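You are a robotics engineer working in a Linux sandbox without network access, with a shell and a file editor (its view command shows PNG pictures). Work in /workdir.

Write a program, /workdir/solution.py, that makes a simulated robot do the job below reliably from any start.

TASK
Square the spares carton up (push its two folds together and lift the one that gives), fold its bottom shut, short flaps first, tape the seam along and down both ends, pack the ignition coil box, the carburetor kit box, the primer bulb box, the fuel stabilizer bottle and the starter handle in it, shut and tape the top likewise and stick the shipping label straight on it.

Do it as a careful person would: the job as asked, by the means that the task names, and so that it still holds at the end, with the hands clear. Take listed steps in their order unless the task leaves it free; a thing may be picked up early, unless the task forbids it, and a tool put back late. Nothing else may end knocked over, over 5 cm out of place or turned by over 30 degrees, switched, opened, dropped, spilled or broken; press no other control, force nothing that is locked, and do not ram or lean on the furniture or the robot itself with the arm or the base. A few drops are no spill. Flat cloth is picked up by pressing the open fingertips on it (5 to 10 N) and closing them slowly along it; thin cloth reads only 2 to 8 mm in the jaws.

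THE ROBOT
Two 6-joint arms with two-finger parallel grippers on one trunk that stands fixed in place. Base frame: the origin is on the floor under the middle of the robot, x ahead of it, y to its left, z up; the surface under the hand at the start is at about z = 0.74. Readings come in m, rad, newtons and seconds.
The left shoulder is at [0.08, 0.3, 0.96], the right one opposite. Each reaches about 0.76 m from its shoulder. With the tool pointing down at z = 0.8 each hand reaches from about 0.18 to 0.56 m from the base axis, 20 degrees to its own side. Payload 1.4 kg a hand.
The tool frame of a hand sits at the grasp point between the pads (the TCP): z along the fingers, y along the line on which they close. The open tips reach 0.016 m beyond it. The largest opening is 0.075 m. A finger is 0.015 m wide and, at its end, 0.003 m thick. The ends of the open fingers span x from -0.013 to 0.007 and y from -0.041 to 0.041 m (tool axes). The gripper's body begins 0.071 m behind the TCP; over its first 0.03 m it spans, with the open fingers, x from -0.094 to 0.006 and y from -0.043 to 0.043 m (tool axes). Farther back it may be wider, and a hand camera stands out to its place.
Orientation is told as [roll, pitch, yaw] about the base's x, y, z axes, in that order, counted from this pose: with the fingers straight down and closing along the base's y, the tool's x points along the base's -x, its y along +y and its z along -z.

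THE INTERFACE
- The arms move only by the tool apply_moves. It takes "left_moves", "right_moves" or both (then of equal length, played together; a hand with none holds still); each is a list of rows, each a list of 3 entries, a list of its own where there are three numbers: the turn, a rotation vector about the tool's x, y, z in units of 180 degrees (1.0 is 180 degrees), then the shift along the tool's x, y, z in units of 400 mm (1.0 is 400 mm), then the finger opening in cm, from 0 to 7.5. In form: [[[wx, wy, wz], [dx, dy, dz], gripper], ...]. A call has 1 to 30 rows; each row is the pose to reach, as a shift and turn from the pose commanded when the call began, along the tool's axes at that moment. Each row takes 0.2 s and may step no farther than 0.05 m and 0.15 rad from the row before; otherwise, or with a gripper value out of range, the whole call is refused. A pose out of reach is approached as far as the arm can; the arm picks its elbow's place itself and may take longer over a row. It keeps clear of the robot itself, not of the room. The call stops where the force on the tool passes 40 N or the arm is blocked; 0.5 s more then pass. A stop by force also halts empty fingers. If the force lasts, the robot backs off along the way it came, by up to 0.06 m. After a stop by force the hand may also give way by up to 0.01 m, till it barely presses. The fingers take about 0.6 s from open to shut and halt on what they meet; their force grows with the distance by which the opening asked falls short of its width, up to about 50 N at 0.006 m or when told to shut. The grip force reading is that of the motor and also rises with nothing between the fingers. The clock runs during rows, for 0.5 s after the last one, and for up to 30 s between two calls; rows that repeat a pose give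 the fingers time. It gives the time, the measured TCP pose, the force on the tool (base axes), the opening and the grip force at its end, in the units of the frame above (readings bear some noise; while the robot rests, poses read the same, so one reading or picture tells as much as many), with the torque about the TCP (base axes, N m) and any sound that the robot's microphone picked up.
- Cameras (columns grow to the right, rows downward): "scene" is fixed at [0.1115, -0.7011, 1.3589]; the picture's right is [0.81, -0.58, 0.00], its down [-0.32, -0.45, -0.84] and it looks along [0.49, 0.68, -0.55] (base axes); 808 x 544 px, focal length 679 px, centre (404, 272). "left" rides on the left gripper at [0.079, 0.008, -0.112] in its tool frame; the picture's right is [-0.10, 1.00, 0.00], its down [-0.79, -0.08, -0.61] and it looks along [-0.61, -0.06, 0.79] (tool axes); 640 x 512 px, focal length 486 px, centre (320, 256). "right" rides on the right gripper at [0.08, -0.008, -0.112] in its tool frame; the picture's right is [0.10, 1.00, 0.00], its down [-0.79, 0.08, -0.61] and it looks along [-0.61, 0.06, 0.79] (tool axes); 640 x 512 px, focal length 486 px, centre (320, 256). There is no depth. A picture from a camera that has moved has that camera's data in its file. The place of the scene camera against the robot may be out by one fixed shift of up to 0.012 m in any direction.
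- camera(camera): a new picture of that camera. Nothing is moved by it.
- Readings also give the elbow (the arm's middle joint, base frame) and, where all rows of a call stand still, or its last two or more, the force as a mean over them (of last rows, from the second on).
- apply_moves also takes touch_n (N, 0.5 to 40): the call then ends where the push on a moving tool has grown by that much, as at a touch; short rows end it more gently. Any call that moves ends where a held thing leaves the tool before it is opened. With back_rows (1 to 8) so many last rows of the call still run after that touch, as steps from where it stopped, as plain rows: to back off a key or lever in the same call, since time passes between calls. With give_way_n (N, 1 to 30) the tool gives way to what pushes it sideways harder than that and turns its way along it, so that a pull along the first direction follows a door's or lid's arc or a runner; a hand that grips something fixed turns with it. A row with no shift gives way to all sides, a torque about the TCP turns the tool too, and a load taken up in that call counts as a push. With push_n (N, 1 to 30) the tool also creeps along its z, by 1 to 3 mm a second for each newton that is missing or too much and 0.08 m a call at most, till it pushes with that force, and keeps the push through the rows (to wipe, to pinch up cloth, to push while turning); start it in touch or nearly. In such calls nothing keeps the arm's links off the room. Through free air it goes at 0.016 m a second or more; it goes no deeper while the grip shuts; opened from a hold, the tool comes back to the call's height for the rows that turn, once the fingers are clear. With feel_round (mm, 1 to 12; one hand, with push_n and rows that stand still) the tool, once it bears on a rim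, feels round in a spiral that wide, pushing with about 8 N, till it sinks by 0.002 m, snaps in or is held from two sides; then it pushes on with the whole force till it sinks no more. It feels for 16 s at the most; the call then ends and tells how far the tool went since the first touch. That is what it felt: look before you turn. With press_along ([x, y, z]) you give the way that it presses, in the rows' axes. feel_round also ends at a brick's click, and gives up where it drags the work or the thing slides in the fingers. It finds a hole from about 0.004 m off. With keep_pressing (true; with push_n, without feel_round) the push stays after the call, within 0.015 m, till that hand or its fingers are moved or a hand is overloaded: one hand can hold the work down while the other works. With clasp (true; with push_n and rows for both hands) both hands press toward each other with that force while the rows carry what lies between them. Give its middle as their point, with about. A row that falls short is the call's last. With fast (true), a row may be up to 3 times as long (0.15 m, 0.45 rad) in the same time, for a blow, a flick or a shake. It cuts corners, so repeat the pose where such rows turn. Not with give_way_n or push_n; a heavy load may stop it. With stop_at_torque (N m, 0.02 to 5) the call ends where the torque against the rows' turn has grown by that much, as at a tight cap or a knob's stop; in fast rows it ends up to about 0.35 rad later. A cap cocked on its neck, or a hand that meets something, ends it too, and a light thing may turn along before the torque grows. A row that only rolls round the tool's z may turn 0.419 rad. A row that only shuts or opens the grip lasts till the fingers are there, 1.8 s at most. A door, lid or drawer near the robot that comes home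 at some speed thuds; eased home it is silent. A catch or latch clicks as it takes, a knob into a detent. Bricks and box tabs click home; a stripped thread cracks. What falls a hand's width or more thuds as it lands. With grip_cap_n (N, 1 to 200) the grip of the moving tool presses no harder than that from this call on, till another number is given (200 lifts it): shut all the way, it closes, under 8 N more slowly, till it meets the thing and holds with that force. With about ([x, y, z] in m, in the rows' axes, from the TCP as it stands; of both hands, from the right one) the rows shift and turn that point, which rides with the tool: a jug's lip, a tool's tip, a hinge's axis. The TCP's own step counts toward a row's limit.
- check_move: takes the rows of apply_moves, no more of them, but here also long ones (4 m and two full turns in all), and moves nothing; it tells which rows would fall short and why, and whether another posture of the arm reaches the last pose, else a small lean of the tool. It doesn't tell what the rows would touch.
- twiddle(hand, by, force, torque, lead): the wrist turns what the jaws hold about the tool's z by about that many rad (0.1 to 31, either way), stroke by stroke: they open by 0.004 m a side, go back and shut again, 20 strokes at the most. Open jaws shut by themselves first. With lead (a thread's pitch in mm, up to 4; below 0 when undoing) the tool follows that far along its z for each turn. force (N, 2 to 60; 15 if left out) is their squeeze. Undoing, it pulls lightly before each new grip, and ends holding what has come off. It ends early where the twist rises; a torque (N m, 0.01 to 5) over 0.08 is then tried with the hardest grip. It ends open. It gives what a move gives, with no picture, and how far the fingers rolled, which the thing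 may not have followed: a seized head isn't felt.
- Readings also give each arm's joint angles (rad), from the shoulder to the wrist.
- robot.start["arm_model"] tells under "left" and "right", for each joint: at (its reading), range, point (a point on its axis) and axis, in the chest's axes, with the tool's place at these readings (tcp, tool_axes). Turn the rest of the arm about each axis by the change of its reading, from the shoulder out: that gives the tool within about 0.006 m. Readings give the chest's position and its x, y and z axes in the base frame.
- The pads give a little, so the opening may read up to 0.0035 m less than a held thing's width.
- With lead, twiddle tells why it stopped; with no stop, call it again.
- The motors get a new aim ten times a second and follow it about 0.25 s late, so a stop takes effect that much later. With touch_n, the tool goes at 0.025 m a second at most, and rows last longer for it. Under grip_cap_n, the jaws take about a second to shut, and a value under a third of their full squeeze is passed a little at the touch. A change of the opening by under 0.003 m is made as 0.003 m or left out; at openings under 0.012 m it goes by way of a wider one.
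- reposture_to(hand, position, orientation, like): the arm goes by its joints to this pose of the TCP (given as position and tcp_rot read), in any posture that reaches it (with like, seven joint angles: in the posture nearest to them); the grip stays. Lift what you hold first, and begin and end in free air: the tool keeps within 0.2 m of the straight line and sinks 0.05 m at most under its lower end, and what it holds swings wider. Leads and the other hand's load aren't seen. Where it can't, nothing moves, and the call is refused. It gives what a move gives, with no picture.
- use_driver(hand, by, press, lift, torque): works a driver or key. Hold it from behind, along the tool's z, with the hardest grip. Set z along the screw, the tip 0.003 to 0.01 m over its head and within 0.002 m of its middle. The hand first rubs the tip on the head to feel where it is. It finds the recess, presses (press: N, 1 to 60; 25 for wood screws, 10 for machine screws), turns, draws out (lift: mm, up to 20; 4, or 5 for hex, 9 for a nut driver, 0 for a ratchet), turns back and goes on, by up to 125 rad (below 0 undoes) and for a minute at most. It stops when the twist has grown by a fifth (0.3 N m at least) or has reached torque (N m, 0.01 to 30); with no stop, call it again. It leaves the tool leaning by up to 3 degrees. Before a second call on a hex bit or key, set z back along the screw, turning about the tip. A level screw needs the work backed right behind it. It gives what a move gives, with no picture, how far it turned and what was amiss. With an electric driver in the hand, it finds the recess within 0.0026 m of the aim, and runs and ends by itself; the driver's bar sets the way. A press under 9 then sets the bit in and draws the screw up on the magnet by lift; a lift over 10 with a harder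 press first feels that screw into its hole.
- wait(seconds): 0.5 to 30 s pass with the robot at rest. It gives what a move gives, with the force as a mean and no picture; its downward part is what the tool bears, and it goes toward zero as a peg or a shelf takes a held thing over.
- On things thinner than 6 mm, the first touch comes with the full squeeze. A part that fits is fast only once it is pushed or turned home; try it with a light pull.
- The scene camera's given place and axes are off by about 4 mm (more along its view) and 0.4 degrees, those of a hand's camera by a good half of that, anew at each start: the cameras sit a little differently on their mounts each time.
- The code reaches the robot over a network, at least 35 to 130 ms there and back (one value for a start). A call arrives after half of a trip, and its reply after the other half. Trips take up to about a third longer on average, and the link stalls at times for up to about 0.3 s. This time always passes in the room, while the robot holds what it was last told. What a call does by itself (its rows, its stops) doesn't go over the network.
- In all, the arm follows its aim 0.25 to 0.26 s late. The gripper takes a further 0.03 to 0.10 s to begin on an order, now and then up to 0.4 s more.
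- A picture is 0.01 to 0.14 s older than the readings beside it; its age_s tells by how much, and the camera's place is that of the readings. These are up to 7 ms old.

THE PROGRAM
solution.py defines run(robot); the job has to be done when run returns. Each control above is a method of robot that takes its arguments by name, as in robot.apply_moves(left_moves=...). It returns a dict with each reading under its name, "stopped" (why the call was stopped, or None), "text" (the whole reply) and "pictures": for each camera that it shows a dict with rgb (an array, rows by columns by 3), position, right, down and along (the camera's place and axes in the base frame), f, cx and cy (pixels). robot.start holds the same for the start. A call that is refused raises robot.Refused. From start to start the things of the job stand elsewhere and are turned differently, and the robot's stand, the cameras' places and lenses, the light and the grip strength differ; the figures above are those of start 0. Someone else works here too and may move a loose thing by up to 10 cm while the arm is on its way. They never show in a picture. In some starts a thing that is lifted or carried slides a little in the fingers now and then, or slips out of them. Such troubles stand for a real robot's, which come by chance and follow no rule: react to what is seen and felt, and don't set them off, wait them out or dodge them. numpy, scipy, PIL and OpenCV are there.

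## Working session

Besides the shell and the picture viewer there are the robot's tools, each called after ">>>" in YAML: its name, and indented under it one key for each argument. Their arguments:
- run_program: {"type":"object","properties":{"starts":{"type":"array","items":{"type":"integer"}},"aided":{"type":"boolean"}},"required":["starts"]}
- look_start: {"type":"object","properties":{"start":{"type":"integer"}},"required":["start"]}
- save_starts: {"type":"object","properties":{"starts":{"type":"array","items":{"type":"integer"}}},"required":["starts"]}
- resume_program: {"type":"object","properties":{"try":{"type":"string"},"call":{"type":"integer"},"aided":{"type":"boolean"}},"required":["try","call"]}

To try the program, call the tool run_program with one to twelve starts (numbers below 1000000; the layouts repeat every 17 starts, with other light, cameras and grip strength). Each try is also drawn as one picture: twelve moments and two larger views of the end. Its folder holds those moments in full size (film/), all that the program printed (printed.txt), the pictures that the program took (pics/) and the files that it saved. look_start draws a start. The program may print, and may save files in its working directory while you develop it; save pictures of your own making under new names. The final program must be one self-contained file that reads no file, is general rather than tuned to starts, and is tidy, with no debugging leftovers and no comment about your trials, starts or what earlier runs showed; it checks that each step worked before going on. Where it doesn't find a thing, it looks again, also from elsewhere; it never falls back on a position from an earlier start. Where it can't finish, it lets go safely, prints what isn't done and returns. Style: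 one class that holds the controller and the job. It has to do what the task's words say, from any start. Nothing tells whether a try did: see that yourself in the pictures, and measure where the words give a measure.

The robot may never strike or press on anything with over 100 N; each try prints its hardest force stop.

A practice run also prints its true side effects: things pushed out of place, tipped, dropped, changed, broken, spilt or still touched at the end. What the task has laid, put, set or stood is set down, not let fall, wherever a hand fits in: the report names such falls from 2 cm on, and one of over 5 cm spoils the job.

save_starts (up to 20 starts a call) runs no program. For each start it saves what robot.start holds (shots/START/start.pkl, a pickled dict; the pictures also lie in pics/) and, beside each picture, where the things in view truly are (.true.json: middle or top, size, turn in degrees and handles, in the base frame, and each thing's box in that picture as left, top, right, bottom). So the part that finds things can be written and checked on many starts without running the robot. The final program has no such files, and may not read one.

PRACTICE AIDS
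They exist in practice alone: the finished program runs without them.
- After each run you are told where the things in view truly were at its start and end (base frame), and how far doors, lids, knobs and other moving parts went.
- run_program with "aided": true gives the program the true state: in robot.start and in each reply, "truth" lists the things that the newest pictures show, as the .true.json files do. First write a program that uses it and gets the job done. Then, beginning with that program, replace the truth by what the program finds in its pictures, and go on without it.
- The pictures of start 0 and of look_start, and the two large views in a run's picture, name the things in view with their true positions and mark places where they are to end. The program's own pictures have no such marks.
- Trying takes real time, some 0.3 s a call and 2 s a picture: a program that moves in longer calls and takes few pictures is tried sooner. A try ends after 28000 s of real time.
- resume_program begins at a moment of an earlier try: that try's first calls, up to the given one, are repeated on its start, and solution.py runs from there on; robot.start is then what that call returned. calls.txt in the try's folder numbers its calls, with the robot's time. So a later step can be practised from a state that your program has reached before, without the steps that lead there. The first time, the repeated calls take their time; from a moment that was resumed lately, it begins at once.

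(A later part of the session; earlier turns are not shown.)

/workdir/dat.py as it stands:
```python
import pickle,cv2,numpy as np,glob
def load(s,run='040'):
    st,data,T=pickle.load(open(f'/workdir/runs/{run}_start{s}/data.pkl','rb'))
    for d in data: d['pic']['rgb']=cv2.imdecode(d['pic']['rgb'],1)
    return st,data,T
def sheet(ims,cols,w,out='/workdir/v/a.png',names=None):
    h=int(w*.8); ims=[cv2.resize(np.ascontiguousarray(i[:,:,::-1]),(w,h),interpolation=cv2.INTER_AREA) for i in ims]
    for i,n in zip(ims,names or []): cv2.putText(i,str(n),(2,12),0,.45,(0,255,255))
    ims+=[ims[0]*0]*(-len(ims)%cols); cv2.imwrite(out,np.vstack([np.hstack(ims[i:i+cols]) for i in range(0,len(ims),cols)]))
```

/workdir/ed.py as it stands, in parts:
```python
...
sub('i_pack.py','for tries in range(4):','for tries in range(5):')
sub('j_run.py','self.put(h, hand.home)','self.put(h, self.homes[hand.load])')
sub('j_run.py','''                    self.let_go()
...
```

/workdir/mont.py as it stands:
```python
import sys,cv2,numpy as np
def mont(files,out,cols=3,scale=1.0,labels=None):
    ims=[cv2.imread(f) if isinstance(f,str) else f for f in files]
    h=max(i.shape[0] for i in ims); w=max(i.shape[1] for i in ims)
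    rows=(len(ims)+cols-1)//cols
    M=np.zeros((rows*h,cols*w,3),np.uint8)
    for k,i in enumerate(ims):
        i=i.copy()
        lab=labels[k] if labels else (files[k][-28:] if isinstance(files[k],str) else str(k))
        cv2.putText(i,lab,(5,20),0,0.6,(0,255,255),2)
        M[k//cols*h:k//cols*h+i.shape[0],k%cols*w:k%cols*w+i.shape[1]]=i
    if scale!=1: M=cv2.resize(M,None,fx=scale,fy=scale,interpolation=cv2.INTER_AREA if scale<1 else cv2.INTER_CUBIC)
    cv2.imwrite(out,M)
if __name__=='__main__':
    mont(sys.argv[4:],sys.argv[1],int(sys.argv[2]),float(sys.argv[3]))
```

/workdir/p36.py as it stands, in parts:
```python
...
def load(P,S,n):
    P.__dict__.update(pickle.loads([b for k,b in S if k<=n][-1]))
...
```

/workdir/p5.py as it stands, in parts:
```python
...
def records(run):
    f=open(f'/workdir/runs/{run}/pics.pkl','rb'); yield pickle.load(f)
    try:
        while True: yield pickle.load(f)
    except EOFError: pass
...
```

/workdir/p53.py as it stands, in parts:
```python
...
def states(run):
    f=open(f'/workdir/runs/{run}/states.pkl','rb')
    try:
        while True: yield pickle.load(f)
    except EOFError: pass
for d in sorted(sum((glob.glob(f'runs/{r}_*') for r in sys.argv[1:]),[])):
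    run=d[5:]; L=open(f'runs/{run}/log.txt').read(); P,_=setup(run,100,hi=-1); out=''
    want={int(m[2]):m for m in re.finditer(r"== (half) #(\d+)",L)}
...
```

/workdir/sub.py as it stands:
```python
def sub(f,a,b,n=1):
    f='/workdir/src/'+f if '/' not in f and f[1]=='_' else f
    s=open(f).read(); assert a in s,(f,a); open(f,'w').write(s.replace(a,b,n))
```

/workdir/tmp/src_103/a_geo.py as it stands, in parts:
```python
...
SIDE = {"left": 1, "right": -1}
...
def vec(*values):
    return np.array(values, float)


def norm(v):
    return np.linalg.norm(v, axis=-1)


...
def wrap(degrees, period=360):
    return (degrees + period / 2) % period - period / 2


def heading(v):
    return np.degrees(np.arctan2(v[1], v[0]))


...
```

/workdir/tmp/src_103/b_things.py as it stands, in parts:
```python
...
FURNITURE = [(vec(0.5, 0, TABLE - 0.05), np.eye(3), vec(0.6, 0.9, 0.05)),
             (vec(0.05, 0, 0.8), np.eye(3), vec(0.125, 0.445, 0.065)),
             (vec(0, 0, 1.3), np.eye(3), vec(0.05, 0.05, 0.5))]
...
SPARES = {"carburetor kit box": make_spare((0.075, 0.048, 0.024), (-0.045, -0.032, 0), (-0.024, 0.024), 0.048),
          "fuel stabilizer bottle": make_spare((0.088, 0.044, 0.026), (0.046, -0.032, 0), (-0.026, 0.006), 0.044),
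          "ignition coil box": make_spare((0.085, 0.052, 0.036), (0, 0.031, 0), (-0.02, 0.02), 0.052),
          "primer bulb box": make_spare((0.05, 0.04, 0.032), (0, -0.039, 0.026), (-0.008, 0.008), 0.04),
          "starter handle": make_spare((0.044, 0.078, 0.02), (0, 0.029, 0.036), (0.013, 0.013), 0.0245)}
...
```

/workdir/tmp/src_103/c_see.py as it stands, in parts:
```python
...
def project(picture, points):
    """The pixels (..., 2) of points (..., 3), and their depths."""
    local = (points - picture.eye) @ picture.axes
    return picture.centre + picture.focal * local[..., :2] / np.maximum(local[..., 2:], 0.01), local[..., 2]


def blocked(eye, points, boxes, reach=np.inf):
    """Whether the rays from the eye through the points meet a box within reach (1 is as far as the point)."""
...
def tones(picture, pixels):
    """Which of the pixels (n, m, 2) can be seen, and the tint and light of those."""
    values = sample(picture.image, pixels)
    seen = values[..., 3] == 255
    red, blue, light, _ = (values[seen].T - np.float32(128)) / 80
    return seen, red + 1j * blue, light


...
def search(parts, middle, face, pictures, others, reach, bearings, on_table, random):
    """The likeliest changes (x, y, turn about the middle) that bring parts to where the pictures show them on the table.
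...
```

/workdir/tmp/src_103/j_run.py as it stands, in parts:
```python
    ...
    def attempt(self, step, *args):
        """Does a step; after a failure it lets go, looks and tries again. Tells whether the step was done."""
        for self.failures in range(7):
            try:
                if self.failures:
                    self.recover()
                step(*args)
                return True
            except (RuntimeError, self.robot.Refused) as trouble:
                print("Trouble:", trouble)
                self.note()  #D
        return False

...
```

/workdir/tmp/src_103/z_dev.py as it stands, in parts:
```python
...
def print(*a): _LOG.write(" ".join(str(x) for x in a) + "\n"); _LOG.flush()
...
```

```bash
cd /workdir; grep -l "head pan" runs/*/log.txt | sed 's/runs\///; s/\/log.txt//' | tr '\n' ' '; echo; cat > q3.py <<'E'
import glob,json,re
seen={}
for f in glob.glob('runs/*/pics/000_scene.json')+glob.glob('shots/*/pics/*scene.json'):
    s=int(re.search(r'(?:start|shots/)(\d+)',f)[1]); d=json.load(open(f)); seen[s]=d
for s in sorted(seen,key=lambda s:(s%17,s)):
    d=seen[s]; print(s%17,s,[round(x,2) for x in d['position']],round(d['f']),end=' | ')
E
python3 q3.py | fold -w 240; sed -n 1,135p src/c_see.py
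```

```text
103_start87 
0 0 [0.11, -0.7, 1.36] 679 | 0 17 [0.17, -1.03, 1.64] 747 | 0 34 [-0.16, -1.65, 2.2] 747 | 0 51 [0.11, -0.78, 1.26] 675 | 0 68 [-0.28, 1.11, 1.24] 747 | 0 85 [0.22, -0.64, 1.51] 661 | 1 1 [-0.29, 1.59, 1.36] 747 | 1 18 [0.06, 1.02, 0.85] 59
2 | 1 35 [-0.55, -2.26, 2.2] 747 | 1 52 [-0.19, -1.5, 1.68] 747 | 1 69 [0.04, 0.81, 0.98] 578 | 1 86 [0.09, -1.13, 1.44] 747 | 2 2 [0.13, -0.64, 1.48] 664 | 2 19 [0.21, -0.89, 1.27] 578 | 2 36 [-0.03, -0.78, 1.13] 607 | 2 53 [-0.63, -1.79, 
1.59] 747 | 2 70 [0.05, -0.97, 1.66] 747 | 2 87 [0.03, 0.01, 1.48] 396 | 3 3 [-0.2, -1.16, 1.91] 747 | 3 20 [0.16, 0.88, 1.39] 644 | 3 37 [0.02, -0.79, 1.16] 579 | 3 54 [-0.02, -0.9, 1.66] 747 | 3 71 [-0.06, 1.44, 1.86] 747 | 3 88 [0.19, -0
.7, 1.46] 539 | 4 4 [0.04, -1.08, 1.67] 718 | 4 21 [-0.33, -1.0, 2.02] 747 | 4 38 [-0.05, -1.39, 1.03] 747 | 4 55 [-0.0, 0.91, 1.3] 707 | 4 72 [-0.05, -0.88, 1.16] 590 | 4 89 [-0.59, -1.69, 2.03] 747 | 5 5 [-0.08, 1.16, 1.25] 747 | 5 22 [-0
.06, -0.87, 2.17] 747 | 5 39 [-0.0, 1.35, 1.08] 747 | 5 56 [-0.14, -1.12, 1.96] 747 | 5 73 [0.02, 0.86, 1.09] 666 | 5 90 [-0.02, 1.06, 1.57] 747 | 6 6 [-0.33, 1.59, 1.42] 747 | 6 23 [0.13, -0.76, 1.37] 544 | 6 40 [-0.23, -1.69, 2.14] 747 | 
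6 57 [0.12, -0.69, 1.43] 554 | 6 74 [0.21, -0.76, 1.43] 528 | 6 91 [0.19, -0.66, 1.48] 528 | 7 7 [0.03, 1.02, 0.87] 563 | 7 24 [-0.5, 1.51, 2.29] 747 | 7 41 [0.01, -0.85, 1.64] 747 | 7 58 [-0.35, 1.63, 2.29] 747 | 7 75 [0.24, -0.66, 1.41] 5
94 | 7 92 [0.2, -0.54, 1.49] 658 | 8 8 [0.27, -0.82, 1.38] 549 | 8 25 [0.1, 0.99, 0.95] 635 | 8 42 [-0.21, 1.03, 1.08] 747 | 8 59 [0.18, -0.7, 1.42] 584 | 8 76 [0.12, 1.02, 1.58] 747 | 8 93 [-0.03, -1.02, 2.13] 747 | 9 9 [0.19, 1.0, 1.37] 6
66 | 9 26 [0.38, -0.69, 1.43] 532 | 9 43 [0.23, 0.92, 1.49] 747 | 9 60 [0.31, -0.85, 1.3] 581 | 9 77 [0.27, -0.66, 1.49] 597 | 9 94 [0.23, -0.58, 1.53] 666 | 10 10 [-0.12, -1.44, 1.76] 747 | 10 27 [0.14, -0.7, 1.51] 543 | 10 44 [0.02, -0.85
, 1.82] 747 | 10 61 [0.02, -1.35, 1.02] 747 | 10 78 [0.05, -0.76, 1.37] 564 | 10 95 [0.21, -0.55, 1.66] 633 | 11 11 [-0.13, -0.97, 2.14] 747 | 11 28 [-0.0, 1.34, 1.07] 747 | 11 45 [0.04, -0.95, 1.05] 672 | 11 62 [0.21, -0.63, 1.57] 578 | 11
 79 [0.21, -0.69, 1.56] 546 | 11 96 [-0.09, -1.45, 1.71] 747 | 12 12 [-0.32, 0.97, 1.25] 747 | 12 29 [0.14, -0.94, 1.07] 747 | 12 46 [-0.74, 1.38, 2.05] 747 | 12 63 [0.04, -1.32, 1.01] 747 | 12 80 [0.07, -0.9, 1.05] 747 | 12 97 [-0.05, -1.2
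2, 1.16] 747 | 13 13 [-0.12, -1.6, 1.43] 747 | 13 30 [0.07, 0.88, 1.37] 584 | 13 47 [0.18, -0.76, 1.48] 703 | 13 64 [0.01, -1.82, 1.02] 747 | 13 81 [0.15, -1.03, 1.75] 670 | 13 98 [0.01, -1.32, 1.99] 747 | 14 14 [0.09, 0.88, 1.32] 707 | 14 
31 [-0.17, 1.15, 2.06] 747 | 14 48 [-0.15, 1.16, 2.06] 747 | 14 65 [0.19, -0.65, 1.52] 715 | 14 82 [-0.2, 1.34, 1.88] 747 | 14 99 [0.22, 0.98, 1.32] 632 | 15 15 [0.63, 0.66, 1.4] 747 | 15 32 [0.61, 0.61, 1.98] 747 | 15 49 [0.56, 0.89, 1.69]
 747 | 15 66 [0.75, 0.79, 1.79] 747 | 15 83 [0.85, 1.08, 1.29] 747 | 15 100 [0.87, 1.14, 1.98] 747 | 15 117 [-0.37, -0.5, 1.68] 534 | 15 134 [0.99, 1.22, 1.84] 747 | 16 16 [0.16, -2.02, 1.94] 747 | 16 33 [0.28, -0.88, 1.36] 541 | 16 50 [-0.
09, -1.66, 1.27] 747 | 16 67 [0.37, -0.96, 1.3] 530 | 16 84 [0.36, -1.29, 1.46] 747 | 16 101 [0.37, -0.77, 1.53] 635 | 

# ---------------------------------------------------------------- pictures

# A tint is log(red / green) + i log(blue / green). Colours: the hue, seen from the table's tint, and the
# strengths between which a pixel comes to count.
TABLE_TINT, GREY_TINT = -0.05 - 0.08j, 0.08 + 0.09j
COLOURS = {"blue": (130, 0.1, 0.4), "green": (-150, 0.12, 0.4), "red": (0, 0.25, 0.6), "orange": (-47, 0.5, 0.75),
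           "card": (-41, 0.03, 0.36)}
EDGE = np.r_[np.linspace(0.04, 0.16, 10), 0, -np.linspace(0.16, 0.04, 10)]

# How far off the arms, the scene camera and a thing's pose may be, and how far from a model edges are sought.
ARM_SPREAD, SCENE_SPREAD = np.repeat([0.02, 0.02, 0.01, 0.002, 0.004], 3), np.repeat([0.007, 0.006], 3)
POSE_SPREAD = vec(0.03, 0.03, 15)
NEAR = (0.012, 0.007, 0.004, 0.004)
FAR = (0.03, 0.02) + NEAR

# Where the table is looked over: bearings and distances from each arm's column, the likeliest places first.
SCANS = ((25, -10, -45), (0.3, 0.55)), ((60, 100, 135), (0.3, 0.5)), ((80, 45, 5, -30), (0.42, 0.65))


def ramp(value, low, high):
    return np.clip((value - low) / (high - low), 0, 1)


def camera_pose(shot):
    axes = np.array([shot["right"], shot["down"], shot["along"]]).T
    return np.array(shot["position"]), Rotation.from_matrix(axes).as_matrix()


def project(picture, points):
    """The pixels (..., 2) of points (..., 3), and their depths."""
    local = (points - picture.eye) @ picture.axes
    return picture.centre + picture.focal * local[..., :2] / np.maximum(local[..., 2:], 0.01), local[..., 2]


def blocked(eye, points, boxes, reach=np.inf):
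    """Whether the rays from the eye through the points meet a box within reach (1 is as far as the point)."""
    centre, axes, half = (np.array(part) for part in zip(*boxes))
    start = np.einsum("...bi,bij->...bj", eye[..., None, :] - centre, axes)
    rays = np.einsum("ni,bij->nbj", points - eye, axes) + 1e-12
    a, b = (-half - start) / rays, (half - start) / rays
    near, far = np.minimum(a, b).max(2), np.maximum(a, b).min(2)
    return ((near < far) & (far > 0) & (near < reach)).any(1)


def shadow(picture, hulls):
    """The pixels that convex bodies cover, each given by its corners."""
    cover = np.zeros((2 * picture.centre[::-1]).astype(int), np.uint8)
    for corners in hulls:
        pixels, depth = project(picture, corners)
        if depth.min() > 0.01:
            cv2.fillConvexPoly(cover, cv2.convexHull(np.clip(pixels, -9000, 9000).astype(np.int32)), 1)
    return cover


def develop(rgb, cover):
    """A picture's four layers: two of tint as against a usual table's, light, and whether it is uncovered."""
    logs = np.log(cv2.GaussianBlur(rgb.astype(np.float32), (0, 0), 0.9) + 8)
    red, blue = logs[..., 0] - logs[..., 1], logs[..., 2] - logs[..., 1]
    red = np.where(logs[..., 0] > np.log(255), np.maximum(red, -0.7 * blue), red)
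    layers = [red - TABLE_TINT.real, blue - TABLE_TINT.imag, logs.mean(2) - 4.4, 2 - 4 * cover.astype(np.float32)]
    return np.clip(128.5 + 80 * np.dstack(layers), 0, 255).astype(np.uint8)


def balance(picture, table):
    """Makes a developed picture's tint and light count from those of the table."""
    red, blue, light, free = (picture.image.transpose(2, 0, 1) - np.float32(128)) / 80
    unclipped = ramp(light, 1.135, 1.1)
    red, blue = (red - table.real) * unclipped, (blue - table.imag) * unclipped
    bare = (np.exp(-(red ** 2 + blue ** 2) / 0.002) * unclipped * (free > 0) * (light > -0.2))[::8, ::8] + 1e-6
    lit = bare * light[::8, ::8]
    local = (cv2.GaussianBlur(lit, (0, 0), 3) + 0.01 * lit.sum() / bare.sum()) / (cv2.GaussianBlur(bare, (0, 0), 3) + 0.01)
    picture.image[..., :3] = np.clip(128.5 + 80 * np.dstack([red, blue, light - cv2.resize(local, light.shape[::-1])]), 0, 255)


def table_tint(pictures, spots):
    """The most common tint near the usual that developed pictures show at these spots of the table."""
    shown = [tones(picture, project(picture, spots[None, ~blocked(picture.eye, spots, FURNITURE[1:], 1)])[0])
             for picture in pictures]
    tints = np.concatenate([[0]] + [tint[(np.abs(tint) < 0.2) & (light < 1.08)] for _, tint, light in shown])
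    table = np.median(tints.real) + 1j * np.median(tints.imag)
    for _ in range(6):
        table = np.average(tints, weights=np.exp(-np.abs(tints - table) ** 2 / 0.002))
    return complex(table)


def sample(image, pixels):
    """An image's values at pixels (n, m, 2); 0 outside it."""
    return cv2.remap(image, np.clip(pixels, -9, 9999).astype(np.float32) - 0.5, None, cv2.INTER_LINEAR)


def tones(picture, pixels):
    """Which of the pixels (n, m, 2) can be seen, and the tint and light of those."""
    values = sample(picture.image, pixels)
    seen = values[..., 3] == 255
    red, blue, light, _ = (values[seen].T - np.float32(128)) / 80
    return seen, red + 1j * blue, light


def likeness(picture, pixels, colours):
    """How much the pixels (n, m, 2) look like one of these colours, from 0 to 1; nan where they can't be seen."""
    (seen, tint, light), values, maps = tones(picture, pixels), np.full(pixels.shape[:2], np.nan, np.float32), []
    pale = ramp(np.abs(tint - 0.8 * GREY_TINT), 0.28, 0.18)
    grey = ramp((tint * np.conj(GREY_TINT)).real / abs(GREY_TINT) ** 2, 0.2, 0.8)
    for colour in colours.split():
        if colour in COLOURS:
            hue, low, high = COLOURS[colour]
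            maps.append(ramp(np.abs(tint), low, high) * ramp(np.abs(wrap(np.angle(tint, deg=True) - hue)), 36, 20))
        elif colour == "table":
            maps.append(ramp(np.abs(tint), 0.11, 0.06) * ramp(light, -0.9, -0.5))
        elif colour == "bare":
            maps.append(ramp(np.abs(tint), 0.065, 0.03) * ramp(light, -0.9, -0.5))
        else:
            maps.append(pale * {"grey": grey, "white": ramp(light, 0.06, 0.26), "dark": grey * ramp(light, -0.2, -0.55)}[colour])
    values[seen] = np.max(maps, 0)
    return values


def tape_depth(pictures, spot, normal, across, others):
    """How much less blue a spot of the seam is than the card beside it, or nan. From some sides the tape's gloss hides that."""
    aside, depths = np.array([-0.012, -0.006, 0.006, 0.012, -0.048, -0.042, -0.036, 0.036, 0.042, 0.048]), []
    for picture in pictures:
        seen, tint, _ = tones(picture, project(picture, spot + aside[None, :, None] * across)[0])
        if (seen[0, :4].all() and seen.sum() >= 7 and unit(picture.eye - spot) @ normal > 0.3
                and not blocked(picture.eye, spot[None], others, 1)[0]):
            depths.append(np.median(tint[4:].imag) - np.median(tint[:4].imag))
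    return max(depths, default=np.nan)


def box_points(boxes, which, places):
    centre, axes, half = (np.array(part)[which] for part in zip(*boxes))
    return centre + np.einsum("nij,nj->ni", axes, places * half)
```

```bash
cd /workdir; python3 mont.py v/a.png 2 0.7 runs/103_start87/pics/000_scene.png runs/103_start87/film/$(ls runs/103_start87/film | tail -1); ls runs/103_start87/film; cat runs/103_start87/pics/000_scene.json | head -c 600; echo; cat runs/103_start87/pics/$(ls runs/103_start87/pics | grep scene.json | tail -1) | head -c 600
```

```text
00_0s.png
01_6s.png
02_18s.png
03_35s.png
04_51s.png
05_71s.png
06_76s.png
07_90s.png
08_102s.png
09_118s.png
10_133s.png
11_141s.png
{"position": [0.0276, 0.0113, 1.4792], "right": [0.1516, -0.9884, 0.0], "down": [-0.8485, -0.1301, -0.5129], "along": [0.507, 0.0778, -0.8584], "f": 396.2, "cx": 404.0, "cy": 272.0, "age_s": 0.029}
{"position": [0.0276, 0.0113, 1.4792], "right": [0.1516, -0.9884, 0.0], "down": [-0.8485, -0.1301, -0.5129], "along": [0.507, 0.0778, -0.8584], "f": 396.2, "cx": 404.0, "cy": 272.0, "age_s": 0.015}
```

View /workdir/v/a.png

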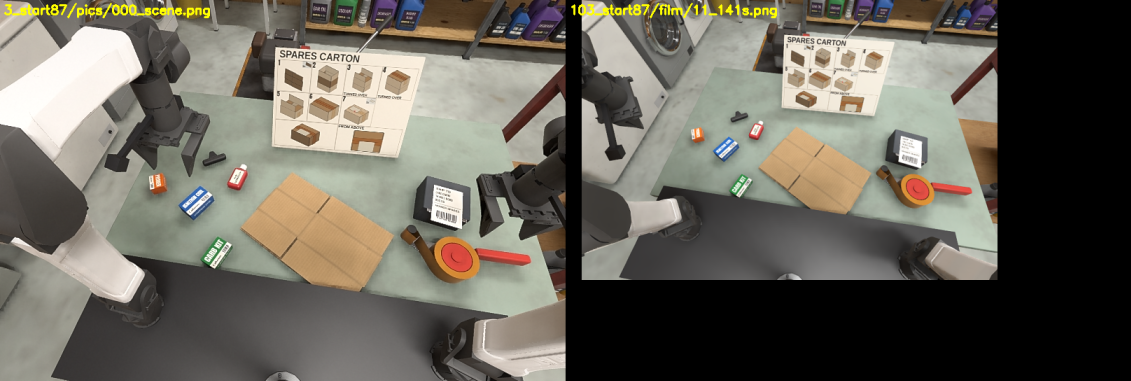

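```bash
cd /workdir; cat > q2.py <<'E'
from sub import sub
sub('c_see.py','return ((near < far) & (far > 0) & (near < reach)).any(1)','return ((near < far) & (near > 0) & (near < reach)).any(1)')
sub('c_see.py','''    shown = [tones(picture, project(picture, spots[None, ~blocked(picture.eye, spots, FURNITURE[1:], 1)])[0])
             for picture in pictures]''','''    shown = [tones(picture, project(picture, spots[None])[0] - 9999 * blocked(picture.eye, spots, FURNITURE[1:], 1)[:, None])
             for picture in pictures]''')
sub('j_run.py','except (RuntimeError, self.robot.Refused) as trouble:','except Exception as trouble:')
E
python3 q2.py; grep -n "blocked(" src/*.py | cut -c1-170; sed -n '/MARK packing the fuel/,$p' runs/103_start93/log.txt | cut -c1-200 | head -40; sed -n '/MARK finding/,/MARK squar/p' runs/103_start93/log.txt | grep -i "ignit\|astray" | cut -c1-200
```

```text
src/c_see.py:37:def blocked(eye, points, boxes, reach=np.inf):
src/c_see.py:79:    shown = [tones(picture, project(picture, spots[None])[0] - 9999 * blocked(picture.eye, spots, FURNITURE[1:], 1)[:, None])
src/c_see.py:126:                and not blocked(picture.eye, spot[None], others, 1)[0]):
src/c_see.py:156:        keep[keep] = ~blocked(picture.eye, (points + beyond * out)[keep], among, reach)
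src/e_look.py:57:        costs = costs + 2 * blocked(eyes, eyes + 0.6 * (target - eyes), self.obstacles("unknown"), 1) - 2 * np.repeat(backs @ facing, 18)
MARK packing the fuel stabilizer bottle call 514 t 857.1 cpu 76
   drag plan ignitio [-0.1219  0.0081  0.    ] [-0.2439  0.0162  0.    ] 0.73
   press ignitio {'left': array([ 0.5, -0.6, -0.7])} 0.95
   approach ignitio -14 5 mm 0.4 deg -> -10 6 mm -0.5 deg dz -5 1.0 63 [np.float64(0.54), np.float64(1.0)]
  #521 t=869.2 l pt [0.718 0.208 0.774] e [ 0.   2.  -0.8] deg [ 0.1 -0.2  0. ] F [-0.7, -0.9, 4.9] w 0.0 9.7
  #523 t=877.8 l pt [0.446 0.224 0.747] e [-28.3   1.9 -27.3] deg [0.2 7.1 0.4] F [1.5, -1.9, 0.6] w 0.0 9.3
   find ignitio #527 -16 9 mm 0.7 deg 0.80 69 | -16 9 mm 0.8 deg 0.80 69
   drag plan ignitio [-0.1179  0.0055  0.    ] [-0.2358  0.011   0.    ] 0.71
   press ignitio {'left': array([ 0.6, -0.3, -0.7])} 0.99
   approach ignitio -16 9 mm 0.7 deg -> -15 3 mm 0.9 deg dz -5 1.0 37 [np.float64(0.71), np.float64(1.0)]
  #535 t=892.5 l pt [0.707 0.207 0.776] e [0.4 1.9 2. ] deg [ 0.2 -0.2  0.4] F [0.0, -0.6, 5.0] w 0.0 10.0
  #536 t=898.1 l pt [0.446 0.221 0.749] e [-24.4   5.6 -25.5] deg [0.7 7.1 0.6] F [1.3, 1.0, -0.3] w 0.0 10.4
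   find ignitio #540 -18 7 mm -1.0 deg 0.79 58 | -18 7 mm -1.2 deg 0.79 58
   drag plan ignitio [-0.1176  0.0062  0.    ] [-0.2351  0.0124  0.    ] 0.71
   press ignitio {'left': array([ 0.6, -0.3, -0.7])} 0.99
   approach ignitio -18 7 mm -1.0 deg -> -16 3 mm 0.9 deg dz -5 1.0 40 [np.float64(0.68), np.float64(1.0)]
  #547 t=911.5 l pt [0.711 0.204 0.776] e [ 2.4 -0.6  1.7] deg [ 0.  -0.7  0.2] F [-1.0, -0.1, 5.6] w 0.0 9.9
  #548 t=917.1 l pt [0.448 0.222 0.749] e [-25.7   5.3 -25.6] deg [0.5 6.5 0.4] F [1.0, 1.5, 1.1] w 0.0 10.0
   find ignitio #552 -19 8 mm -0.2 deg 0.78 60 | -19 8 mm -0.2 deg 0.78 60
   drag plan ignitio [-0.1172  0.0061  0.    ] [-0.2343  0.0122  0.    ] 0.7
   press ignitio {'left': array([ 0.7, -0.1, -0.7])} 1.03
   approach ignitio -19 8 mm -0.2 deg -> -13 -2 mm -1.0 deg dz -7 1.0 42 [np.float64(0.76), np.float64(1.0)]
  #560 t=932.8 l pt [0.71  0.201 0.775] e [-1.5  1.3  2.5] deg [0.3 0.2 0.1] F [-1.3, 0.5, 8.3] w 0.0 10.0
  #561 t=938.4 l pt [0.451 0.22  0.748] e [-26.3   8.5 -24.1] deg [1.5 5.6 0.3] F [2.6, -0.1, 1.4] w 0.0 9.7
   find ignitio #565 -9 5 mm -0.8 deg 0.68 56 | -9 5 mm -0.5 deg 0.64 56
   find ignitio #569 6 7 mm 4.5 deg 0.81 105 | -31 -0 mm 6.2 deg 0.78 105
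   find ignitio #572 5 3 mm -1.3 deg 0.79 177 | -31 0 mm -1.7 deg 0.79 177
Trouble: the ignition coil box can't be laid flat
    at topple:1576 < bring:1602 < pack:2164 < attempt:2358 #572
== trouble #573 at [ 0.4   -0.001  0.79 ] x -91.1 z [0. 0. 1.] skew 88 bot [90 90 ? 90] top [0 ? 1 -46]
   find carton #581 -6 2 -0 mm -0.2 deg sk 87/88 0.92 257
Trouble: the ignition coil box can't be laid flat
    at topple:1576 < bring:1602 < pack:2164 < attempt:2358 #581
== trouble #582 at [ 0.4   -0.001  0.79 ] x -91.1 z [ 0. -0.  1.] skew 88 bot [? 90 ? 90] top [0 -44 1 -46]
   find carton #590 -6 2 -0 mm -0.5 deg sk 88/88 0.92 265
Trouble: the ignition coil box can't be laid flat
    at topple:1576 < bring:1602 < pack:2164 < attempt:2358 #590
== trouble #591 at [ 0.4   -0.001  0.79 ] x -91.1 z [ 0. -0.  1.] skew 88 bot [? 90 90 90] top [0 -44 1 -46]
   find carton #599 -6 2 -0 mm -1.0 deg sk 87/88 0.86 272
Trouble: the ignition coil box can't be laid flat
   astray ['fuel stabilizer bottle', 'ignition coil box', 'starter handle']
   astray ['fuel stabilizer bottle', 'ignition coil box']
   astray ['ignition coil box']
   drag plan ignitio [-0.0147  0.0906  0.    ] [-0.0294  0.1812  0.    ] 2.34
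   press ignitio {'left': array([ 0.4, -0.1, -0.9])} 1.2
   approach ignitio -13 4 mm 0.1 deg -> -10 2 mm -0.2 deg dz -1 0.98 63 [np.float64(0.49), np.float64(0.98)]
   find ignitio #143 -14 5 mm 0.4 deg 1.00 71 | -14 5 mm 0.5 deg 1.00 71
   astray []
   astray ['carburetor kit box']
   astray []
```

```bash
cd /workdir; cat > p54.py <<'E'
"""true outcome of each spare drag"""
from p5 import *
def states(run):
    f=open(f'/workdir/runs/{run}/states.pkl','rb')
    try:
        while True: yield pickle.load(f)
    except EOFError: pass
for d in sorted(sum((glob.glob(f'runs/{r}_*') for r in sys.argv[1:]),[])):
    run=d[5:]; L=open(f'runs/{run}/log.txt').read()
    ms=list(re.finditer(r"   drag plan (?!carton)(.{7}) \[.*?\] \[(.*?)\].*\n(?:   press .*\n)*?   press .{7} \{'(\w+)': array\(\[(.*?)\]\)\}.*\n(?:   (?:appr|find).*\n)*  #(\d+) .*? pt \[(.*?)\].*F \[(.*?)\].*\n(?:  STOP.*\n)?  #(\d+) .* e \[(.*?)\].*F \[(.*?)\]",L))
    if not ms: continue
    it=records(run); next(it); T=[(r['n'],r['truth']) for r in it]
    for m in ms:
        name=next(n for n in SPARES if n[:7]==m[1]); a,b=int(m[5]),int(m[8])
        t0=[t[name] for n,t in T if n<=a and name in t]; t1=[t[name] for n,t in T if n>b and name in t]
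        if not t0 or not t1: print(run,m[1],'?'); continue
        t0,t1=t0[-1],t1[0]; want=np.array(m[2].split(),float)[:2]; got=np.subtract(t1['centre'],t0['centre'])
        c=np.array(t0['centre'][:2]); r=norm(c-vec(.06,.3*SIDE[m[3]]))
        print(f"{run:13}#{a} {m[1]} r{r:.2f} want{(want*1e3).round()} got{(got*1e3).round()} {got[:2]@want/(want@want):.1f} rel{abs(wrap(heading(want)-t0['yaw'],180)):.0f} tz{float(m[4].split(',')[2]):.1f} F{m[7].split(',')[2]}{m[10].split(',')[2]} ez{m[9].split()[2]}")
E
python3 p54.py 084 089 094 100 101 103 2>&1 | sed 's/\. / /g; s/\.\]/]/g; s/  */ /g; s/_start/_/'
```

```text
084_35 #133 fuel st r0.53 want[32 32] got[36 41 0] 1.2 rel32 tz-1.0 F 7.1 4.8 ez-6.5
084_35 #496 fuel st r0.57 want[-162 23] got[-152 27 0] 0.9 rel86 tz-1.0 F 6.7 7.9 ez-2.
084_35 #546 ignitio r0.61 want[-199 -62] got[-191 -64 0] 1.0 rel67 tz-0.9 F 7.5 6.6 ez-1.8
084_36 #427 carbure r0.19 want[94 34] got[-31 -47 0] -0.4 rel42 tz-1.0 F 0.6 0.0 ez-5.5
084_38 #482 carbure r0.62 want[-164 -184] got[-60 -90 0] 0.4 rel20 tz-0.7 F 7.9 4.4 ez-11.4
084_39 #126 ignitio r0.61 want[ 48 262] got[ 43 258 0] 1.0 rel13 tz-0.9 F 8.2 5.6 ez-7.8
084_39 #501 ignitio r0.57 want[-142 69] got[-135 63 0] 0.9 rel62 tz-1.0 F 8.5 5.7 ez-3.8
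084_41 #485 carbure r0.60 want[-170 41] got[-163 44 0] 1.0 rel57 tz-0.9 F 6.0 7.0 ez2.1
084_42 #138 ignitio r0.62 want[-26 183] got[-20 182 0] 1.0 rel5 tz-0.9 F 8.1 6.6 ez-0.1
084_42 #529 ignitio r0.58 want[-158 -56] got[-150 -63 0] 1.0 rel73 tz-0.9 F 8.3 5.6 ez0.9
084_48 #137 ignitio r0.58 want[-27 153] got[-20 150 0] 1.0 rel15 tz-1.0 F 6.1 7.7 ez-2.3
084_48 #524 ignitio r0.53 want[-157 14] got[-149 10 0] 0.9 rel90 tz-1.0 F 8.8 7.0 ez-1.8
089_43 #410 fuel st r0.68 want[-244 22] got[-190 19 0] 0.8 rel73 tz-0.7 F 9.1 -0.8 ez-0.
089_43 #464 ignitio r0.64 want[-218 78] got[-230 73 0] 1.0 rel38 tz-0.8 F 8.1 5.2 ez4.5
089_43 #519 primer r0.68 want[-208 -102] got[-203 -92 0] 1.0 rel18 tz-0.7 F 9.3 -0.5 ez0.
089_47 #595 primer r0.60 want[-184 13] got[-157 14 4] 0.9 rel85 tz-0.9 F 8.5 -0.3 ez-32.2
089_51 #581 ignitio r0.60 want[-148 110] got[-141 106 0] 1.0 rel51 tz-0.9 F 8.8 7.8 ez-1.3
089_56 #129 ignitio r0.61 want[ 48 262] got[ 36 241 0] 0.9 rel13 tz-0.9 F 5.7 5.3 ez-3.7
089_56 #539 ignitio r0.57 want[-138 76] got[-127 74 0] 0.9 rel67 tz-1.0 F 5.1 4.3 ez-1.8
089_58 #446 carbure r0.60 want[-166 41] got[-160 42 0] 1.0 rel57 tz-0.9 F 6.0 7.9 ez3.6
094_52 #153 fuel st r0.53 want[33 36] got[39 44 0] 1.2 rel29 tz-1.0 F 8.8 6.1 ez-2.3
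094_52 #497 fuel st r0.57 want[-156 1] got[-148 3 0] 1.0 rel77 tz-1.0 F 7.5 8.8 ez0.9
094_52 #550 ignitio r0.61 want[-192 -59] got[-180 -55 0] 0.9 rel67 tz-0.9 F 7.1 7.3 ez0.5
094_59 #136 ignitio r0.62 want[-32 182] got[-30 176 0] 1.0 rel7 tz-0.9 F 7.3 6.7 ez1.1
094_59 #519 ignitio r0.57 want[-154 -54] got[-148 -51 0] 1.0 rel74 tz-1.0 F 4.8 7.1 ez-0.
094_60 #392 fuel st r0.68 want[-238 15] got[-233 13 0] 1.0 rel74 tz-0.7 F 7.5 8.3 ez1.2
094_60 #440 ignitio r0.64 want[-217 68] got[-205 66 0] 0.9 rel41 tz-0.8 F 7.2 6.1 ez5.9
094_60 #517 primer r0.68 want[-206 -119] got[-202 -122 0] 1.0 rel14 tz-0.7 F 8.8 5.2 ez1.8
094_64 #541 primer r0.60 want[-179 -41] got[-167 -39 0] 0.9 rel68 tz-0.9 F 6.4 5.6 ez-0.3
094_65 #110 ignitio r0.58 want[-32 159] got[-27 160 0] 1.0 rel16 tz-1.0 F 8.5 7.4 ez-2.8
100_67 #631 starter r0.37 want[ 21 128] got[ 22 128 0] 1.0 rel79 tz-0.7 F 8.1 6.3 ez-2.6
100_69 #131 fuel st r0.53 want[-14 35] got[-12 36 0] 1.0 rel35 tz-1.0 F 7.5 7.7 ez-3.8
100_71 #670 starter r0.61 want[-127 58] got[0 0 0] 0.0 rel82 tz-0.8 F 7.1 3.0 ez-14.9
100_71 #683 starter r0.61 want[-171 117] got[-154 110 -3] 0.9 rel88 tz-0.8 F 7.1 7.5 ez5.3
100_72 #643 ignitio r0.68 want[-222 -8] got[0 0 0] 0.0 rel46 tz-0.5 F 7.7 1.2 ez-32.2
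100_73 #125 ignitio r0.61 want[ 46 260] got[ 44 259 0] 1.0 rel13 tz-0.9 F 7.5 5.5 ez-6.8
100_73 #477 carbure r0.42 want[-93 146] got[ -87 -136 -55] -0.4 rel88 tz-0.9 F 5.1 6.1 ez-2.8
100_73 #555 ignitio r0.58 want[-144 68] got[-134 61 0] 0.9 rel62 tz-1.0 F 6.7 6.3 ez-1.6
100_75 #423 carbure r0.60 want[-164 41] got[-155 40 0] 0.9 rel57 tz-0.9 F 8.4 7.1 ez3.3
100_75 #533 carbure r0.48 want[-133 -13] got[-49 8 -24] 0.4 rel26 tz-1.0 F 0.9 -1.2 ez-18.8
100_75 #579 carbure r0.43 want[-60 -38] got[ -9 -11 0] 0.2 rel29 tz-1.0 F 26.0 19.7 ez17.7
100_75 #616 carbure r0.41 want[-52 -26] got[2 1 0] -0.0 rel37 tz-1.0 F 27.5 20.5 ez18.
100_76 #134 ignitio r0.62 want[-33 182] got[-28 180 0] 1.0 rel7 tz-0.9 F 7.1 7.1 ez-1.4
100_76 #527 ignitio r0.57 want[-156 -13] got[-146 -9 0] 0.9 rel88 tz-1.0 F 6.1 6.2 ez0.7
100_77 #85 ignitio r0.64 want[-66 71] got[-57 69 0] 0.9 rel11 tz-0.8 F 7.5 7.6 ez-0.
100_77 #477 fuel st r0.68 want[-245 21] got[-246 29 0] 1.0 rel73 tz-0.7 F 8.6 7.4 ez8.
100_78 #722 starter r0.21 want[129 74] got[58 31 0] 0.4 rel52 tz-1.0 F 3.6 0.3 ez-5.5
101_81 #505 primer r0.60 want[-179 -36] got[-168 -29 0] 0.9 rel70 tz-0.9 F 5.1 4.6 ez-1.4
101_82 #133 ignitio r0.58 want[-23 153] got[-16 148 0] 1.0 rel14 tz-1.0 F 4.2 3.5 ez-4.4
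101_82 #696 ignitio r0.53 want[-116 -43] got[-108 -40 0] 0.9 rel60 tz-1.0 F 6.1 4.6 ez-3.3
101_86 #452 fuel st r0.53 want[-125 -6] got[ 66 -16 0] -0.5 rel74 tz-1.0 F 0.7 -1.2 ez-19.1
101_86 #465 fuel st r0.60 want[-187 10] got[-174 9 0] 0.9 rel79 tz-0.8 F 6.7 5.7 ez2.
101_86 #514 ignitio r0.61 want[-194 -65] got[-187 -63 0] 1.0 rel65 tz-0.9 F 5.1 4.6 ez-1.1
101_90 #144 ignitio r0.61 want[ 44 258] got[ 19 221 0] 0.8 rel13 tz-0.8 F 4.3 3.3 ez-6.8
101_94 #481 fuel st r0.68 want[-244 16] got[-234 16 0] 1.0 rel74 tz-0.7 F 6.8 6.4 ez10.6
101_94 #531 ignitio r0.64 want[-227 18] got[-207 13 0] 0.9 rel53 tz-0.7 F 5.0 4.7 ez7.4
101_94 #602 primer r0.68 want[-209 -110] got[-192 -105 0] 0.9 rel16 tz-0.7 F 4.5 3.7 ez-0.9
101_95 #602 fuel st r0.51 want[-135 26] got[-127 24 0] 0.9 rel44 tz-1.0 F 7.2 7.7 ez2.9
103_92 #502 carbure r0.60 want[-165 39] got[-161 39 0] 1.0 rel58 tz-0.9 F 4.3 5.3 ez0.8
103_93 #138 ignitio r0.62 want[-29 181] got[58 57 0] 0.3 rel6 tz-0.9 F 0.1 -0.1 ez-32.1
103_93 #521 ignitio r0.67 want[-244 16] got[-6 1 0] 0.0 rel84 tz-0.7 F 4.9 0.6 ez-27.3
103_93 #535 ignitio r0.66 want[-236 11] got[2 0 0] -0.0 rel82 tz-0.7 F 5.0 -0.3 ez-25.5
103_93 #547 ignitio r0.66 want[-235 12] got[0 0 0] 0.0 rel82 tz-0.7 F 5.6 1.1 ez-25.6
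103_93 #560 ignitio r0.66 want[-234 12] got[-44 -2 8] 0.2 rel82 tz-0.7 F 8.3 1.4 ez-24.1
103_98 #561 primer r0.60 want[-181 -43] got[-57 0 4] 0.3 rel68 tz-0.9 F 3.2 -0.6 ez-27.3
103_98 #577 primer r0.54 want[-126 -42] got[-111 -33 0] 0.9 rel64 tz-1.0 F 4.6 5.6 ez3.6
103_98 #609 primer r0.40 want[ 3 -67] got[ 3 -55 0] 0.8 rel15 tz-1.0 F 4.8 3.5 ez2.8
103_99 #183 ignitio r0.58 want[-35 153] got[-28 149 0] 1.0 rel18 tz-1.0 F 2.9 4.1 ez-1.2
103_99 #679 primer r0.61 want[-147 -174] got[-122 -150 0] 0.8 rel18 tz-0.8 F 5.3 7.6 ez4.3
```

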